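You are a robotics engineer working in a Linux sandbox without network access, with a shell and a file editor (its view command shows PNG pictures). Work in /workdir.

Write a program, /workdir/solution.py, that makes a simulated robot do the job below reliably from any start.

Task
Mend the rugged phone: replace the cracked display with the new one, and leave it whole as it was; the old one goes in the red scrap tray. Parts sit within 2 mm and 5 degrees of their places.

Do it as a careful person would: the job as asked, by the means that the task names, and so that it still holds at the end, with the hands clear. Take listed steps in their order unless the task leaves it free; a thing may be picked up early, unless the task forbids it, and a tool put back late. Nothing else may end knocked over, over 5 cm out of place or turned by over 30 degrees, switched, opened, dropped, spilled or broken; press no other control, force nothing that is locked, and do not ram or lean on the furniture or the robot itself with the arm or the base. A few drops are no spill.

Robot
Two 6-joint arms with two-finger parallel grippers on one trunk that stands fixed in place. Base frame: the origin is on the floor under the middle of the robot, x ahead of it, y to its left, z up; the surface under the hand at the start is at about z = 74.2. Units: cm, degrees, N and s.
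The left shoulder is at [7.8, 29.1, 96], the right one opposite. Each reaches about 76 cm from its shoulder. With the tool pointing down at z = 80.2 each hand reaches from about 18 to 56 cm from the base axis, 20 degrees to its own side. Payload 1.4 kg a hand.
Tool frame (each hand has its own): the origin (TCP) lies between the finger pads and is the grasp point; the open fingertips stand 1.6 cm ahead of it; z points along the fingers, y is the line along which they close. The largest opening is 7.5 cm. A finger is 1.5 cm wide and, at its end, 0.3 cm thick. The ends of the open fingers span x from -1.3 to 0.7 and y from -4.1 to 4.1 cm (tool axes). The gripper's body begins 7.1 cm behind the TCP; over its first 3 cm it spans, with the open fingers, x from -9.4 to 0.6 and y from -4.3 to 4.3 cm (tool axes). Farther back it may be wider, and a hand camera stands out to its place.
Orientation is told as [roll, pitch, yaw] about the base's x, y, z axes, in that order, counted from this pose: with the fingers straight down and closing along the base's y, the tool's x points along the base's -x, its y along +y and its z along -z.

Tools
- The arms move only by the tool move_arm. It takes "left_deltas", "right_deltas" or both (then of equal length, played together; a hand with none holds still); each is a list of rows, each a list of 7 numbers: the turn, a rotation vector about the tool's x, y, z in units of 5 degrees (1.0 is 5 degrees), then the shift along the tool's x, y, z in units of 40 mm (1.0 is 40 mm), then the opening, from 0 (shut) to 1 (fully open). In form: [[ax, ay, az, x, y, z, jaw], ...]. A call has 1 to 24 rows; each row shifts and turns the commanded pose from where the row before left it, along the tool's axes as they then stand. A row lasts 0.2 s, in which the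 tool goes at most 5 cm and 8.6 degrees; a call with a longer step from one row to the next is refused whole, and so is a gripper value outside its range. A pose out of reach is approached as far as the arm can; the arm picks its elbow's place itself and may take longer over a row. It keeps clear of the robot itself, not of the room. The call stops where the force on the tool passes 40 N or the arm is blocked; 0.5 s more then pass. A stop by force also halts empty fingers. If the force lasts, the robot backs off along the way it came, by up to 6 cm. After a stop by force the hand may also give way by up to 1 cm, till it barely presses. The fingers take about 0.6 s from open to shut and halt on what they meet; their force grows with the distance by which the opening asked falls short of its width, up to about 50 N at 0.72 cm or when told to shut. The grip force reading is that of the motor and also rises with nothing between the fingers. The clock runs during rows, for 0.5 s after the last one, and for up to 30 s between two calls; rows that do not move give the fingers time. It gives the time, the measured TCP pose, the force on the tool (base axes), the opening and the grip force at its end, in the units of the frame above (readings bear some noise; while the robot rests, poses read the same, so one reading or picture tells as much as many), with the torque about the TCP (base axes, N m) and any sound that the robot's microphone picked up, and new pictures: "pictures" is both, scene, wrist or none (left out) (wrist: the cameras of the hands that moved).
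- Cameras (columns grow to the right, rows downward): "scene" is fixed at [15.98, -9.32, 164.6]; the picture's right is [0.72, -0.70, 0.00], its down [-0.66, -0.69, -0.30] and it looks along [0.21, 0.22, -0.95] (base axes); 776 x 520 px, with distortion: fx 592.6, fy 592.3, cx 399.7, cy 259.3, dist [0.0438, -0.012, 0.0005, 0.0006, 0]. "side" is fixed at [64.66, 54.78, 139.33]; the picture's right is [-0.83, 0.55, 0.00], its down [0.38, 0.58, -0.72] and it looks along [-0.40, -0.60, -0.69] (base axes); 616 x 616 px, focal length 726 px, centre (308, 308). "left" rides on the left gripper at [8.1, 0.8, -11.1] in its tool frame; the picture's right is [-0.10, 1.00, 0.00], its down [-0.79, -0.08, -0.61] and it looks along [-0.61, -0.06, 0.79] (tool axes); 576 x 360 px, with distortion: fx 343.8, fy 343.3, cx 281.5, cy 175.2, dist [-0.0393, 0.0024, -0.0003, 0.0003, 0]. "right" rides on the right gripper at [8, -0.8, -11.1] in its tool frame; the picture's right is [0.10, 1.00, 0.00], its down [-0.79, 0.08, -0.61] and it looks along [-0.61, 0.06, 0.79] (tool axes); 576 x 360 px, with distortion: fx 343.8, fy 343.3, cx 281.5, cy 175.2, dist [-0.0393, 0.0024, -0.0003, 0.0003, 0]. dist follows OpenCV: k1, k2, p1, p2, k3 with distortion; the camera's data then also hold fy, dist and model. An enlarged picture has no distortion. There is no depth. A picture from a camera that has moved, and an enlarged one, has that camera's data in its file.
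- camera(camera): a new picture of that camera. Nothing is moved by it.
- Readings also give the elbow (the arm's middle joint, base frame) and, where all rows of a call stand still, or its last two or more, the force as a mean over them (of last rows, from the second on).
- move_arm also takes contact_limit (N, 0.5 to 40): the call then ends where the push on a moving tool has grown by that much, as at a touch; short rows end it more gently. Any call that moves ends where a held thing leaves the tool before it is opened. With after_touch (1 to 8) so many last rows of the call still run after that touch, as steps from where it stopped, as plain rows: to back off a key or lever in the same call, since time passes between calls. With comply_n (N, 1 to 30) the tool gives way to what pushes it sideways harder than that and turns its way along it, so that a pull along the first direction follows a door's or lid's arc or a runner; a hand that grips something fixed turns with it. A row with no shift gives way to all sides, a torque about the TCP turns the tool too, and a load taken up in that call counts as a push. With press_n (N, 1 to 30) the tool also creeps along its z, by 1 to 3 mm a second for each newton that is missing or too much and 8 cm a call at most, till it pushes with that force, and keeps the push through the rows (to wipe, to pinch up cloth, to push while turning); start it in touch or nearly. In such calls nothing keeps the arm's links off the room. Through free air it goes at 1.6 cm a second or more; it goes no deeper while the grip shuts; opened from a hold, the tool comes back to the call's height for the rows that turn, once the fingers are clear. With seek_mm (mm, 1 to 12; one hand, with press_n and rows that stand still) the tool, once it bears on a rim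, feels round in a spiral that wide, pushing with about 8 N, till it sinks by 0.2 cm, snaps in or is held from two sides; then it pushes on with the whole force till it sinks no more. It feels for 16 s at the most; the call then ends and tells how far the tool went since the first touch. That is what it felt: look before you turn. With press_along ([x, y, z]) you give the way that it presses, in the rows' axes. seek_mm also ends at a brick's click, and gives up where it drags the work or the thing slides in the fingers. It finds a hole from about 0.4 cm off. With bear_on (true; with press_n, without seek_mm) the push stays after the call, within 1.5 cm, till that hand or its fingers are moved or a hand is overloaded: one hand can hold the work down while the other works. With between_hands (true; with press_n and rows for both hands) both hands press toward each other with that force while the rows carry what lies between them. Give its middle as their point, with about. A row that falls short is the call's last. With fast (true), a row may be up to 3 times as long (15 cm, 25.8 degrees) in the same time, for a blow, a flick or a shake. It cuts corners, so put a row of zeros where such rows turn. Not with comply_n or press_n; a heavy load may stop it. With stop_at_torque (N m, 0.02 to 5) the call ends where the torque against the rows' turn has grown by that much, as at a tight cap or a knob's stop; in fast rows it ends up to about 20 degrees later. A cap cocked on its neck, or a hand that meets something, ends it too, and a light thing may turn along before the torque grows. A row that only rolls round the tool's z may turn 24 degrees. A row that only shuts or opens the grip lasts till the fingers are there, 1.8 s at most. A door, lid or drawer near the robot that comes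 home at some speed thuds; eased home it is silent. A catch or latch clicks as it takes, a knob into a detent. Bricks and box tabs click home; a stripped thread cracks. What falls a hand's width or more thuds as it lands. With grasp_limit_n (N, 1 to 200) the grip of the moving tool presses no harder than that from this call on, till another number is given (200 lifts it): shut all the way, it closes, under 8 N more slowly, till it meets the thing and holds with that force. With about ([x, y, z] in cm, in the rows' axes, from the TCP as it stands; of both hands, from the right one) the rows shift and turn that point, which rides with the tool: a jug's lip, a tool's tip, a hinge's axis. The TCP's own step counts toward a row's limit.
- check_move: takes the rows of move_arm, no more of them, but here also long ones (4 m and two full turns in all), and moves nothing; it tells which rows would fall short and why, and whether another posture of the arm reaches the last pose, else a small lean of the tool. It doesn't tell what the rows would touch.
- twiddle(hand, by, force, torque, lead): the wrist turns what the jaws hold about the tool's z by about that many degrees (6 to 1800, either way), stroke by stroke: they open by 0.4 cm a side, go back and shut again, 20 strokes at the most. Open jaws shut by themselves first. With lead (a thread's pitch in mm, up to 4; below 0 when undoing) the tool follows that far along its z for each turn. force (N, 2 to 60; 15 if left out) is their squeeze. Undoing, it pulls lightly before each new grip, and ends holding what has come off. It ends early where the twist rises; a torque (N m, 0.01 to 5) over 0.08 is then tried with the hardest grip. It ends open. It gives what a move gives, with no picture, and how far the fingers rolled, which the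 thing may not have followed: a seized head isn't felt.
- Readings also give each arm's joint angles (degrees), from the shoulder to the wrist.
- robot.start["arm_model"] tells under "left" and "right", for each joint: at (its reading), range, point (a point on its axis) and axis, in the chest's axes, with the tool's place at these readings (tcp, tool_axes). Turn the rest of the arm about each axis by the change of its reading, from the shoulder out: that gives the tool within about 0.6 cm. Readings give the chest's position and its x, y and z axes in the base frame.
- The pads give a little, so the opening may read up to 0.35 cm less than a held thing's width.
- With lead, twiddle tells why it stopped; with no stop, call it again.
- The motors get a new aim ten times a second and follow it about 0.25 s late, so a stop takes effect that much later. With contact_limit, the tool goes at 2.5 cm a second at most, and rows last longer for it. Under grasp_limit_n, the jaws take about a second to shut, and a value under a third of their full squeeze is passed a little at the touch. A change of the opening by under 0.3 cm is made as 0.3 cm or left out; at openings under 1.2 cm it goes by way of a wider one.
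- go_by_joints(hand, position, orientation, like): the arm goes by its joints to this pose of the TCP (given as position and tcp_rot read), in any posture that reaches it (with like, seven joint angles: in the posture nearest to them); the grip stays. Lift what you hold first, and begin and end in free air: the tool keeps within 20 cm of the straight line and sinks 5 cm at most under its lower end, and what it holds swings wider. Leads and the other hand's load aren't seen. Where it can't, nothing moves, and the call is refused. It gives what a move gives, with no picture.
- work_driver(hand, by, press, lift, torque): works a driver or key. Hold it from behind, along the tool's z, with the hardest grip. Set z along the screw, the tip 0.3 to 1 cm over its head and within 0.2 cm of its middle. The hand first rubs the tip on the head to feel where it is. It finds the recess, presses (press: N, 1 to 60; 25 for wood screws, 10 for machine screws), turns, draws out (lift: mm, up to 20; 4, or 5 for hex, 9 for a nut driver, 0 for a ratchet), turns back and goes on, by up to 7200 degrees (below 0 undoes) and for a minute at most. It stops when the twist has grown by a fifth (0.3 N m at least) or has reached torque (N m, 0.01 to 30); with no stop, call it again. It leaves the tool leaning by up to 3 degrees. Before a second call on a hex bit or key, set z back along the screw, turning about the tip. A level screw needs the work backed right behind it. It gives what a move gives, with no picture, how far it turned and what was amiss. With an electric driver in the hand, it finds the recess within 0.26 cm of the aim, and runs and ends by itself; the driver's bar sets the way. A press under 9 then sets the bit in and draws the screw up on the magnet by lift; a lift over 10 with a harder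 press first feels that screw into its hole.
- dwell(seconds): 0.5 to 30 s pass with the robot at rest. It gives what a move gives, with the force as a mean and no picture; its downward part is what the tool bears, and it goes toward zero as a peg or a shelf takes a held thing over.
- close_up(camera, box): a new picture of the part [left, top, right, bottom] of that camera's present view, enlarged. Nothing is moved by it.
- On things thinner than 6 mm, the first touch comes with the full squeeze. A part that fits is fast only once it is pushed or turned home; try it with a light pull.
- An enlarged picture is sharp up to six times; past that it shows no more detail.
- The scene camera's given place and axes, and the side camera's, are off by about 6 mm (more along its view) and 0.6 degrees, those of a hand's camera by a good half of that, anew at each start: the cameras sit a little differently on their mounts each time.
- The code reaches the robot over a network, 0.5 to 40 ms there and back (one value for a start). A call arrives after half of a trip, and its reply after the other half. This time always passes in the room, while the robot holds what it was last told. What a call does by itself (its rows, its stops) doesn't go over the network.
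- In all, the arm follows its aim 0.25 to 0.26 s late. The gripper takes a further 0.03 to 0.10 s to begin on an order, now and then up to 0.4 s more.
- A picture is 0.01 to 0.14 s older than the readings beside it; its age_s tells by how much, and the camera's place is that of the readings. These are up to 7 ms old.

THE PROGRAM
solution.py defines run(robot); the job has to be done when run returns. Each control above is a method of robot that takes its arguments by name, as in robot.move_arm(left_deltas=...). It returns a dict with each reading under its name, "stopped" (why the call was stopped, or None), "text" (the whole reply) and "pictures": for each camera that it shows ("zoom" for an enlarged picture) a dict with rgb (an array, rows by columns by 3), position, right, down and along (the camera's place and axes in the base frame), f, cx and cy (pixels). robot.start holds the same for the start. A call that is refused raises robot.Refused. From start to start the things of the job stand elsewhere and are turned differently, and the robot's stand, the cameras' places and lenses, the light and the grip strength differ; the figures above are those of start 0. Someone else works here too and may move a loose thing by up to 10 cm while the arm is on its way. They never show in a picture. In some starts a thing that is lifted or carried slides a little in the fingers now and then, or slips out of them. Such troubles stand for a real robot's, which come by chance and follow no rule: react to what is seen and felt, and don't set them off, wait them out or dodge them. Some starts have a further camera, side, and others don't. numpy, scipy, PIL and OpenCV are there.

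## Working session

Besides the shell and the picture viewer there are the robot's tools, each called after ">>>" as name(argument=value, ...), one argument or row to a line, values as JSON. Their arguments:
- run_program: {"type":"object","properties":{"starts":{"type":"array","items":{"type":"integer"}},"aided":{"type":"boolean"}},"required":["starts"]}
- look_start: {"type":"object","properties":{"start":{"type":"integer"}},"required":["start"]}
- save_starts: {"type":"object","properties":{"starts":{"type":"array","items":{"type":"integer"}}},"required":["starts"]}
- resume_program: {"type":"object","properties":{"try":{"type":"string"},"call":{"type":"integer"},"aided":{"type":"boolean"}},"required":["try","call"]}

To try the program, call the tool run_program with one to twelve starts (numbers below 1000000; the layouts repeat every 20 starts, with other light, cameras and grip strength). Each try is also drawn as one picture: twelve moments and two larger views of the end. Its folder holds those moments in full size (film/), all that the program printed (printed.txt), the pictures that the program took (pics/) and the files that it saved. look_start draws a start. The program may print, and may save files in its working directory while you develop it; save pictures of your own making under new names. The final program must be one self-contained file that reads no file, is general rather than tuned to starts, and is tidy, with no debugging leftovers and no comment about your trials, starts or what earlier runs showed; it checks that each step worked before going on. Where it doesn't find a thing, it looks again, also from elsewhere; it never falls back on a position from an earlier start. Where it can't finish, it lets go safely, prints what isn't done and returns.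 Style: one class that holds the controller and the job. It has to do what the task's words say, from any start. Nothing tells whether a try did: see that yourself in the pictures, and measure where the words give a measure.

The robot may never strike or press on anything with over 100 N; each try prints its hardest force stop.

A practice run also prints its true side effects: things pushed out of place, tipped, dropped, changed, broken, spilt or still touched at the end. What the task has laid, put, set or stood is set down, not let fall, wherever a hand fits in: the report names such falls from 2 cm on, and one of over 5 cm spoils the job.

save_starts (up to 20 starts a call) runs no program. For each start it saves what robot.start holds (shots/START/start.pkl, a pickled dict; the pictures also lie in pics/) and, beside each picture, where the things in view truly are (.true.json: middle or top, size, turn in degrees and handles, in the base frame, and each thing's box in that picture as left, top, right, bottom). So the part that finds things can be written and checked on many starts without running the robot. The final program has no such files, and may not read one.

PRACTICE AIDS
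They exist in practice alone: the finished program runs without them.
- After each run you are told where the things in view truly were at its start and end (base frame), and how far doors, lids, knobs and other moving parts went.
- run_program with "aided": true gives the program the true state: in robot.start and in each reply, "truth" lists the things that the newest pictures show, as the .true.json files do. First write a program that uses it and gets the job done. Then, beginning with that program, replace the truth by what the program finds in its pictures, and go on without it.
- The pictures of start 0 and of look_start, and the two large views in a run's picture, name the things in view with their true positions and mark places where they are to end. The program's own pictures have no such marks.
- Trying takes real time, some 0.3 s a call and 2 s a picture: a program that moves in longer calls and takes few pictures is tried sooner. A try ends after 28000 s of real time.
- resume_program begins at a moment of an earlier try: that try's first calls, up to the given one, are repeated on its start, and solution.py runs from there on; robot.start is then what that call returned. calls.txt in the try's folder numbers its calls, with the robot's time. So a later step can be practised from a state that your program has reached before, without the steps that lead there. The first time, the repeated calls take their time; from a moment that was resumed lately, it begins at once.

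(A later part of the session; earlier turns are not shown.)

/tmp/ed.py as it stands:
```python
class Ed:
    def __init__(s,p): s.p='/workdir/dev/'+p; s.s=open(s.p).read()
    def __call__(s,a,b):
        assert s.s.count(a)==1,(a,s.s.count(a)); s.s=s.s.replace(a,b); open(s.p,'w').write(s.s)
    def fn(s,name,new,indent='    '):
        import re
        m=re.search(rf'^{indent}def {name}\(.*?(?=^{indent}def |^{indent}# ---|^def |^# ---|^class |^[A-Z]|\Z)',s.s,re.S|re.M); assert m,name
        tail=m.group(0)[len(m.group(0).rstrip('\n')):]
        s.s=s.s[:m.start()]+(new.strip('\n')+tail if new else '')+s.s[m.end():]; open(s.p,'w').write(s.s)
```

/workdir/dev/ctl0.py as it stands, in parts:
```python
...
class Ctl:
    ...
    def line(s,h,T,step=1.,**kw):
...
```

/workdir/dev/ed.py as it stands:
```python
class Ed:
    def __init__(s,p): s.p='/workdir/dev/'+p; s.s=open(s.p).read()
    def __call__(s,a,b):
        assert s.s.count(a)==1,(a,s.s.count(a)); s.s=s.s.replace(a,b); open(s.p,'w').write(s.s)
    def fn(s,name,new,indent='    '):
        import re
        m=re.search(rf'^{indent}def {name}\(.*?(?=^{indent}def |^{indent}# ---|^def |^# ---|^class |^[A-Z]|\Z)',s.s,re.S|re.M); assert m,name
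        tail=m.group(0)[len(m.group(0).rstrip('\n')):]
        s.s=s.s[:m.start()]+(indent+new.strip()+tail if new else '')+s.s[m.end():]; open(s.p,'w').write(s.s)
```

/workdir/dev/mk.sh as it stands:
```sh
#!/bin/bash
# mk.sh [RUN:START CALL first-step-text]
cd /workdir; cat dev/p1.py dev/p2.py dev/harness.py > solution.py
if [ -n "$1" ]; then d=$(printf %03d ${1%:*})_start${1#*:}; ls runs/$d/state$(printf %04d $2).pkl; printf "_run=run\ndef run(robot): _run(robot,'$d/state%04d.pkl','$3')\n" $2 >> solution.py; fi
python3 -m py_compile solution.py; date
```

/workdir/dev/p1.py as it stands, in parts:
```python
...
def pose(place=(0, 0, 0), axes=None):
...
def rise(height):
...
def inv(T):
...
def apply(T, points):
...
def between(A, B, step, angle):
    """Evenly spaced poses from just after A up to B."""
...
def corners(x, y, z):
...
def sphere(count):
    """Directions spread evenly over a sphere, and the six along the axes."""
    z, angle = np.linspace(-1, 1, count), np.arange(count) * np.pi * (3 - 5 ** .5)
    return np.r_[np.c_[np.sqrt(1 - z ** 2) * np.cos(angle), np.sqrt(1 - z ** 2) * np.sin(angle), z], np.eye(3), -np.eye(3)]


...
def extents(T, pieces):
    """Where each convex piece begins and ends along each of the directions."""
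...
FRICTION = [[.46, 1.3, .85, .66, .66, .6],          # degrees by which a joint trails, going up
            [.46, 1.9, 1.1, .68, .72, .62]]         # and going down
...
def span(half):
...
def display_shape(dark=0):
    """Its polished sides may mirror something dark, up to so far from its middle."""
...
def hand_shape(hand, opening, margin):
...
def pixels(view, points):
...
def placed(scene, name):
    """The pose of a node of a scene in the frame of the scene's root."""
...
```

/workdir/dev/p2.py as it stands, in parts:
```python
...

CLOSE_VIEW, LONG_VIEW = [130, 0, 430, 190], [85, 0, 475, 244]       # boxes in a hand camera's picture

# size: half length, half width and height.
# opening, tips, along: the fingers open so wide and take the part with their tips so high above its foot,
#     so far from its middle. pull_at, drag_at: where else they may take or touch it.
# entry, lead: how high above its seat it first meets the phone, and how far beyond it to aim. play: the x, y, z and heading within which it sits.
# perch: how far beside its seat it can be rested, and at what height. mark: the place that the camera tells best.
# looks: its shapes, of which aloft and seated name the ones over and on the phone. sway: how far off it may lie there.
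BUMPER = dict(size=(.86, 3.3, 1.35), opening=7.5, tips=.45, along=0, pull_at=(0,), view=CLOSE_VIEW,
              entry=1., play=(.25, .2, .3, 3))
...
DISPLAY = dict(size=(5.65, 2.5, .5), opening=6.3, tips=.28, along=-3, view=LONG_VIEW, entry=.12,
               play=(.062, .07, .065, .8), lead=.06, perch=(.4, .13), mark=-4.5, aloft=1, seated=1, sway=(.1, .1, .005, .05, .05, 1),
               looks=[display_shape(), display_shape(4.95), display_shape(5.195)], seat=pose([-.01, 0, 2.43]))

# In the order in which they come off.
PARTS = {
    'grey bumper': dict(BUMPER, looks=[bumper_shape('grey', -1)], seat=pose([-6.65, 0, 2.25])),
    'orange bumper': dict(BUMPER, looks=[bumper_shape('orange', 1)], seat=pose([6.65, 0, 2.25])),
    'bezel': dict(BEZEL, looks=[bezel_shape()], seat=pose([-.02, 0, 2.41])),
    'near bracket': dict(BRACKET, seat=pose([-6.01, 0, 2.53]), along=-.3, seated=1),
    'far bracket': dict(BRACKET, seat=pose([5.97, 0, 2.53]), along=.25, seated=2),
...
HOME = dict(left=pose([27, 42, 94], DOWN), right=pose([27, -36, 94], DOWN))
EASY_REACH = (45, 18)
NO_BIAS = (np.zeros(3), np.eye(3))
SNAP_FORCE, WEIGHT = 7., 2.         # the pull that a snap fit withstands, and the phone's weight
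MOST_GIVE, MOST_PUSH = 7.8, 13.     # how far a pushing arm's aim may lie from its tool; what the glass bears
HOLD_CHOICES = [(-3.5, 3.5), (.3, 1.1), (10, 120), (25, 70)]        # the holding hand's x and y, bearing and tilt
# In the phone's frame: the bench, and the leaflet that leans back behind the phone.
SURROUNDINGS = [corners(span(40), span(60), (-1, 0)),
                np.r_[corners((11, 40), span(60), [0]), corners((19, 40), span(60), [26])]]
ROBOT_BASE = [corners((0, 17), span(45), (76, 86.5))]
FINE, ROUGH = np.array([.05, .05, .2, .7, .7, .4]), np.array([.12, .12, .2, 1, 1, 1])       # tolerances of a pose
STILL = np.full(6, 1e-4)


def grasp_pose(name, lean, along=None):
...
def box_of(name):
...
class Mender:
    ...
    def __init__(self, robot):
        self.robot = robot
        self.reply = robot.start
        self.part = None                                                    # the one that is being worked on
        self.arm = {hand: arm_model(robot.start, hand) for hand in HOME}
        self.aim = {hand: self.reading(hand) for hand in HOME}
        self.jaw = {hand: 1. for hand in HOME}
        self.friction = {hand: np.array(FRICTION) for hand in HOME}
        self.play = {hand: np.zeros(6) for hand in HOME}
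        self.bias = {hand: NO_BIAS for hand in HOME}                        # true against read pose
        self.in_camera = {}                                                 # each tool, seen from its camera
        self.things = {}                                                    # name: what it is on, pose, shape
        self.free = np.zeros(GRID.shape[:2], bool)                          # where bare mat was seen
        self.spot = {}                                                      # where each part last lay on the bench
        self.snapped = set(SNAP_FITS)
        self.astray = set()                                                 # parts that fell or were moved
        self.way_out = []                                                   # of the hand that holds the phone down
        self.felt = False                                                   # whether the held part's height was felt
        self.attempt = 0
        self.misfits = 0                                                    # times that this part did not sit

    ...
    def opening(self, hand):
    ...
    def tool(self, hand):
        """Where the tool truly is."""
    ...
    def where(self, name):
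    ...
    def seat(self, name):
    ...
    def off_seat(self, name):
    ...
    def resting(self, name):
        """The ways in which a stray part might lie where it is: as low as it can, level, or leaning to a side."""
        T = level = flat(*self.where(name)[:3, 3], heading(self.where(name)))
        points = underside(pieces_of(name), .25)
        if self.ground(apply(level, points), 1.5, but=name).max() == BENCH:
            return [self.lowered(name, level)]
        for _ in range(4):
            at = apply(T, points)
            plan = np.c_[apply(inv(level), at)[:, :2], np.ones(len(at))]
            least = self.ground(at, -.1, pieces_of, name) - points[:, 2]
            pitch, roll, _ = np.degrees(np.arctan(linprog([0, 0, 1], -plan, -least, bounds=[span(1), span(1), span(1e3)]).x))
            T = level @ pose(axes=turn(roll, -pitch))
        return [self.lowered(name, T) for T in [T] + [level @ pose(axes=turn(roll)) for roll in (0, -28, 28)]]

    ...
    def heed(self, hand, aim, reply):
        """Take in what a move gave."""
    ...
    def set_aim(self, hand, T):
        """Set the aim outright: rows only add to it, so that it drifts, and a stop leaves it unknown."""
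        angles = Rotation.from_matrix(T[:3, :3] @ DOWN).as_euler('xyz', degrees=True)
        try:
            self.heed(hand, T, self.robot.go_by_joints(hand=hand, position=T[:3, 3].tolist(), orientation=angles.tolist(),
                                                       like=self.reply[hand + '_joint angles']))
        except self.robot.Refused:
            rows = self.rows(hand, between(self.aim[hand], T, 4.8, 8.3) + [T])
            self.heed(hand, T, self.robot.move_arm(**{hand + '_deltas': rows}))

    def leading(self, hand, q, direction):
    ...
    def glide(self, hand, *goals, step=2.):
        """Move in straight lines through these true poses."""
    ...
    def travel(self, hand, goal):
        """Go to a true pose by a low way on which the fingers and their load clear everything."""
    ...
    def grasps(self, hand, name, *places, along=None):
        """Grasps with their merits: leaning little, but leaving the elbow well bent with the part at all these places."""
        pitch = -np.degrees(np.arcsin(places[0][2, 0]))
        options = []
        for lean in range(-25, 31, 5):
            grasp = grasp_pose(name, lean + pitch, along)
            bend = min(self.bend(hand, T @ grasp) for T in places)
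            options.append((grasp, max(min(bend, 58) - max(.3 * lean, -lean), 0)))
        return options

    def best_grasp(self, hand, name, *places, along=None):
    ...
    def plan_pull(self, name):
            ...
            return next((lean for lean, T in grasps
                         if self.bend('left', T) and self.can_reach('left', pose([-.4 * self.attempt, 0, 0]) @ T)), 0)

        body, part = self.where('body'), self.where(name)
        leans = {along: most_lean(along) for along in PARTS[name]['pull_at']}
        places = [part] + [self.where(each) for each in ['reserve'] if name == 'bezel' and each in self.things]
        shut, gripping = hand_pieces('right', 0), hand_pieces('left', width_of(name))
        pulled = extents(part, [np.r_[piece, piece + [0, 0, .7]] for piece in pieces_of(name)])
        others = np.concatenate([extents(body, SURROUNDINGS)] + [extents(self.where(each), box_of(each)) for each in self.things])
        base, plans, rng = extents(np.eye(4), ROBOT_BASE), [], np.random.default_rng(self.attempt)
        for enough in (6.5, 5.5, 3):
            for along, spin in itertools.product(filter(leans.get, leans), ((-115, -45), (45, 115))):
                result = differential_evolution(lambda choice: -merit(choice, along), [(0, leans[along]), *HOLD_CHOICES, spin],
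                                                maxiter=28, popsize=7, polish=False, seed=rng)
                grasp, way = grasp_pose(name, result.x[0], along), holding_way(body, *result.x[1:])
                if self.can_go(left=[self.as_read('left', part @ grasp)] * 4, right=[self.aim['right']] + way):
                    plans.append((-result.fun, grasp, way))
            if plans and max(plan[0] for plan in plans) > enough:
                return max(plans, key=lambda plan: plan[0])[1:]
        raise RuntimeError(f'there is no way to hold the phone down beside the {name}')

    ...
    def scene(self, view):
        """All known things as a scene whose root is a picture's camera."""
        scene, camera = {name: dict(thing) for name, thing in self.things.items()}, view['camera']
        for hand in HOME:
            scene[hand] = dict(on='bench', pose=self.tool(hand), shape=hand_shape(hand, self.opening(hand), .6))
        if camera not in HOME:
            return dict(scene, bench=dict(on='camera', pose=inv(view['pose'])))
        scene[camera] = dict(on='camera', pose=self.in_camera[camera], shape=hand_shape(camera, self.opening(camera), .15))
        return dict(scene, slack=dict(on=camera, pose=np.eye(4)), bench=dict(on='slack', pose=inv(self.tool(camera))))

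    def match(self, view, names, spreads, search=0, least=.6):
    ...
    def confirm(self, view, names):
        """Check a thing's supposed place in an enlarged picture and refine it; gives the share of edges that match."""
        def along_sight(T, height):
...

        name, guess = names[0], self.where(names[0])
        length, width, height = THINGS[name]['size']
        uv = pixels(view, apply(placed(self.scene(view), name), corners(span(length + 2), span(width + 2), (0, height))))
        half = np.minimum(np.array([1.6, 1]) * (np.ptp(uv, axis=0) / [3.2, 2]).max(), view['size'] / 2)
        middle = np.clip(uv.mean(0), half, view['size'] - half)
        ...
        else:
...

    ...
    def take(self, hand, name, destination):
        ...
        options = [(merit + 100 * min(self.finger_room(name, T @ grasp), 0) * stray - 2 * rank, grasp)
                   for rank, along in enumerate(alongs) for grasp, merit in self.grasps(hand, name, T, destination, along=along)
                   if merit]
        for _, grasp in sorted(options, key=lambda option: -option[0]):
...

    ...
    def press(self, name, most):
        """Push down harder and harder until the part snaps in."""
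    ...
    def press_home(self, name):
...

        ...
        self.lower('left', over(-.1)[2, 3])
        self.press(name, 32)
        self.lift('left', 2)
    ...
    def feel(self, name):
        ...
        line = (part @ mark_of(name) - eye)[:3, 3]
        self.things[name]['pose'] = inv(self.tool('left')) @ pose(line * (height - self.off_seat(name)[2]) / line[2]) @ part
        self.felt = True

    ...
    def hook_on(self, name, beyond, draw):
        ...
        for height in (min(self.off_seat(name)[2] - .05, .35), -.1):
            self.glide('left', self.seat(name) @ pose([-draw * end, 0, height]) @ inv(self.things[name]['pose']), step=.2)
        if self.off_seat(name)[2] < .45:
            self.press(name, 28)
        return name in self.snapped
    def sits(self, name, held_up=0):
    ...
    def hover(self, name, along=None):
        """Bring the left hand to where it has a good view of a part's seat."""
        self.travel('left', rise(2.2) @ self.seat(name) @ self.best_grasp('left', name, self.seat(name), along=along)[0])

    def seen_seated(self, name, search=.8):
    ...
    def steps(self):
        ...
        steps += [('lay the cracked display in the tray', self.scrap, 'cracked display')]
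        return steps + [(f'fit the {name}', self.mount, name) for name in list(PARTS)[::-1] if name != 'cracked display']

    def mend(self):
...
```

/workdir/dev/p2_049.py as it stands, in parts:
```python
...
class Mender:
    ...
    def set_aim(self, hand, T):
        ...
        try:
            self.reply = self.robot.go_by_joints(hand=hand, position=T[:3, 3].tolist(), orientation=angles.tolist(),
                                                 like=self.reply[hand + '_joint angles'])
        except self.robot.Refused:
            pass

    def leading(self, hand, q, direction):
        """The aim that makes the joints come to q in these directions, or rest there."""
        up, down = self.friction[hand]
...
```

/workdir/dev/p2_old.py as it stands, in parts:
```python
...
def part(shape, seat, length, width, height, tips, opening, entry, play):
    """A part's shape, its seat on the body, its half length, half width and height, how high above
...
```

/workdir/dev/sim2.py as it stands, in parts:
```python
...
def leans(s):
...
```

```bash
cd /workdir/dev; cat > e58.py <<'E'
from ed import Ed
e=Ed('p1.py')
e("""    return np.r_[np.c_[np.sqrt(1 - z ** 2) * np.cos(angle), np.sqrt(1 - z ** 2) * np.sin(angle), z], np.eye(3), -np.eye(3)]""",
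"""    radius = np.sqrt(1 - z ** 2)
    return np.r_[np.c_[radius * np.cos(angle), radius * np.sin(angle), z], np.eye(3), -np.eye(3)]""")
e=Ed('p2.py')
e("self.press(name, 32)","self.press(name, 40)")
e("self.press(name, 28)","self.press(name, 32)")
e("""# size: half length, half width and height.
# opening, tips, along: the fingers open so wide and take the part with their tips so high above its foot,
#     so far from its middle. pull_at, drag_at: where else they may take or touch it.
# entry, lead: how high above its seat it first meets the phone, and how far beyond it to aim. play: the x, y, z and heading within which it sits.
# perch: how far beside its seat it can be rested, and at what height. mark: the place that the camera tells best.
# looks: its shapes, of which aloft and seated name the ones over and on the phone. sway: how far off it may lie there.
""","""# size                  half length, half width and height
# seat                  its pose in the phone
# opening, tips, along  the fingers open so wide and take it with their tips so high, so far from its middle
# pull_at, drag_at      where else along it they may take or touch it
# entry, lead           how high above its seat it first meets the phone, and how far beyond the seat to aim
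# play                  the x, y, z and heading within which it sits
# perch                 how far beside its seat it can be rested, and at what height
# view, mark            the box in which the hand camera sees it, and the place along it that shows best
# looks, aloft, seated  its shapes, and which of them it has over and on the phone
# sway                  how far off it may lie on the phone
""")
e("""               play=(.062, .07, .065, .8), lead=.06, perch=(.4, .13), mark=-4.5, aloft=1, seated=1, sway=(.1, .1, .005, .05, .05, 1),
               looks=[display_shape(), display_shape(4.95), display_shape(5.195)], seat=pose([-.01, 0, 2.43]))""",
"""               play=(.062, .07, .065, .8), lead=.06, perch=(.4, .13), mark=-4.5, aloft=1, seated=1,
               sway=(.1, .1, .005, .05, .05, 1), seat=pose([-.01, 0, 2.43]),
               looks=[display_shape(), display_shape(4.95), display_shape(5.195)])""")
e("""            pitch, roll, _ = np.degrees(np.arctan(linprog([0, 0, 1], -plan, -least, bounds=[span(1), span(1), span(1e3)]).x))
""","""            lowest = linprog([0, 0, 1], -plan, -least, bounds=[span(1), span(1), span(1e3)])
            pitch, roll, _ = np.degrees(np.arctan(lowest.x))
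""")
e("""            self.heed(hand, T, self.robot.go_by_joints(hand=hand, position=T[:3, 3].tolist(), orientation=angles.tolist(),
                                                       like=self.reply[hand + '_joint angles']))
        except self.robot.Refused:
            rows = self.rows(hand, between(self.aim[hand], T, 4.8, 8.3) + [T])
            self.heed(hand, T, self.robot.move_arm(**{hand + '_deltas': rows}))
""","""            reply = self.robot.go_by_joints(hand=hand, position=T[:3, 3].tolist(), orientation=angles.tolist(),
                                            like=self.reply[hand + '_joint angles'])
        except self.robot.Refused:
            rows = self.rows(hand, between(self.aim[hand], T, 4.8, 8.3) + [T])
            reply = self.robot.move_arm(**{hand + '_deltas': rows})
        self.heed(hand, T, reply)
""")
e("Grasps with their merits: leaning little, but leaving the elbow well bent with the part at all these places.","Grasps with their merits: leaning little, but with the elbow well bent at all these places of the part.")
e("""        others = np.concatenate([extents(body, SURROUNDINGS)] + [extents(self.where(each), box_of(each)) for each in self.things])
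""","""        others = np.concatenate([extents(body, SURROUNDINGS)]
                                + [extents(self.where(each), box_of(each)) for each in self.things])
""")
e("""                result = differential_evolution(lambda choice: -merit(choice, along), [(0, leans[along]), *HOLD_CHOICES, spin],
""","""                bounds = [(0, leans[along]), *HOLD_CHOICES, spin]
                result = differential_evolution(lambda choice: -merit(choice, along), bounds,
""")
e("""        scene[camera] = dict(on='camera', pose=self.in_camera[camera], shape=hand_shape(camera, self.opening(camera), .15))
        return dict(scene, slack=dict(on=camera, pose=np.eye(4)), bench=dict(on='slack', pose=inv(self.tool(camera))))
""","""        shape = hand_shape(camera, self.opening(camera), .15)
        scene[camera] = dict(on='camera', pose=self.in_camera[camera], shape=shape)
        return dict(scene, slack=dict(on=camera, pose=np.eye(4)), bench=dict(on='slack', pose=inv(self.tool(camera))))
""")
e("""        uv = pixels(view, apply(placed(self.scene(view), name), corners(span(length + 2), span(width + 2), (0, height))))
""","""        around = corners(span(length + 2), span(width + 2), (0, height))
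        uv = pixels(view, apply(placed(self.scene(view), name), around))
""")
e("""                   for rank, along in enumerate(alongs) for grasp, merit in self.grasps(hand, name, T, destination, along=along)
                   if merit]""","""                   for rank, along in enumerate(alongs)
                   for grasp, merit in self.grasps(hand, name, T, destination, along=along) if merit]""")
e("""        self.things[name]['pose'] = inv(self.tool('left')) @ pose(line * (height - self.off_seat(name)[2]) / line[2]) @ part
""","""        correction = pose(line * (height - self.off_seat(name)[2]) / line[2])
        self.things[name]['pose'] = inv(self.tool('left')) @ correction @ part
""")
e("""            self.glide('left', self.seat(name) @ pose([-draw * end, 0, height]) @ inv(self.things[name]['pose']), step=.2)
""","""            drawn = self.seat(name) @ pose([-draw * end, 0, height])
            self.glide('left', drawn @ inv(self.things[name]['pose']), step=.2)
""")
e("""        self.travel('left', rise(2.2) @ self.seat(name) @ self.best_grasp('left', name, self.seat(name), along=along)[0])
""","""        grasp, _ = self.best_grasp('left', name, self.seat(name), along=along)
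        self.travel('left', rise(2.2) @ self.seat(name) @ grasp)
""")
e("""        return steps + [(f'fit the {name}', self.mount, name) for name in list(PARTS)[::-1] if name != 'cracked display']
""","""        steps += [(f'fit the {name}', self.mount, name) for name in list(PARTS)[::-1] if name != 'cracked display']
        return steps
""")
e("""        self.reply = robot.start
        self.part = None                                                    # the one that is being worked on
""","""        self.reply = robot.start
""")
e("""        self.felt = False                                                   # whether the held part's height was felt
        self.attempt = 0
""","""        self.part = None                                                    # the one that is being worked on
        self.felt = False                                                   # whether the held part's height was felt
        self.attempt = 0                                                    # troubles so far in this step
""")
e("""        self.friction = {hand: np.array(FRICTION) for hand in HOME}
        self.play = {hand: np.zeros(6) for hand in HOME}
""","""        self.friction = {hand: np.array(FRICTION) for hand in HOME}         # learned from each small move
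        self.play = {hand: np.zeros(6) for hand in HOME}                    # how far the links trail their motors
""")
e("""CLOSE_VIEW, LONG_VIEW = [130, 0, 430, 190], [85, 0, 475, 244]       # boxes in a hand camera's picture
""","""CLOSE_VIEW, LONG_VIEW = [130, 0, 430, 190], [85, 0, 475, 244]       # boxes in a hand camera's picture
""")
e("""EASY_REACH = (45, 18)
NO_BIAS""","""EASY_REACH = (45, 18)               # where a stray part is drawn toward
NO_BIAS""")
e("""HOLD_CHOICES = [(-3.5, 3.5), (.3, 1.1), (10, 120), (25, 70)]        # the holding hand's x and y, bearing and tilt
# In the phone's frame""","""HOLD_CHOICES = [(-3.5, 3.5), (.3, 1.1), (10, 120), (25, 70)]        # the holding hand's x and y, bearing and tilt

# In the phone's frame""")
e("""ROBOT_BASE = [corners((0, 17), span(45), (76, 86.5))]
FINE, ROUGH = np.array([.05, .05, .2, .7, .7, .4]), np.array([.12, .12, .2, 1, 1, 1])       # tolerances of a pose
STILL = np.full(6, 1e-4)
""","""ROBOT_BASE = [corners((0, 17), span(45), (76, 86.5))]

# Tolerances of a pose: x, y, z and the turns about them.
FINE, ROUGH, STILL = np.array([.05, .05, .2, .7, .7, .4]), np.array([.12, .12, .2, 1, 1, 1]), np.full(6, 1e-4)
""")
E
PYTHONPATH=. python3 e58.py; cd ..; awk 'length>120{print FILENAME": "FNR": "$0}' dev/p1.py dev/p2.py; dev/mk.sh; python3 -m pyflakes solution.py 2>&1 | head
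```

```text
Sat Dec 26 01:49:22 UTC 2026
python3.13: No module named pyflakes
```

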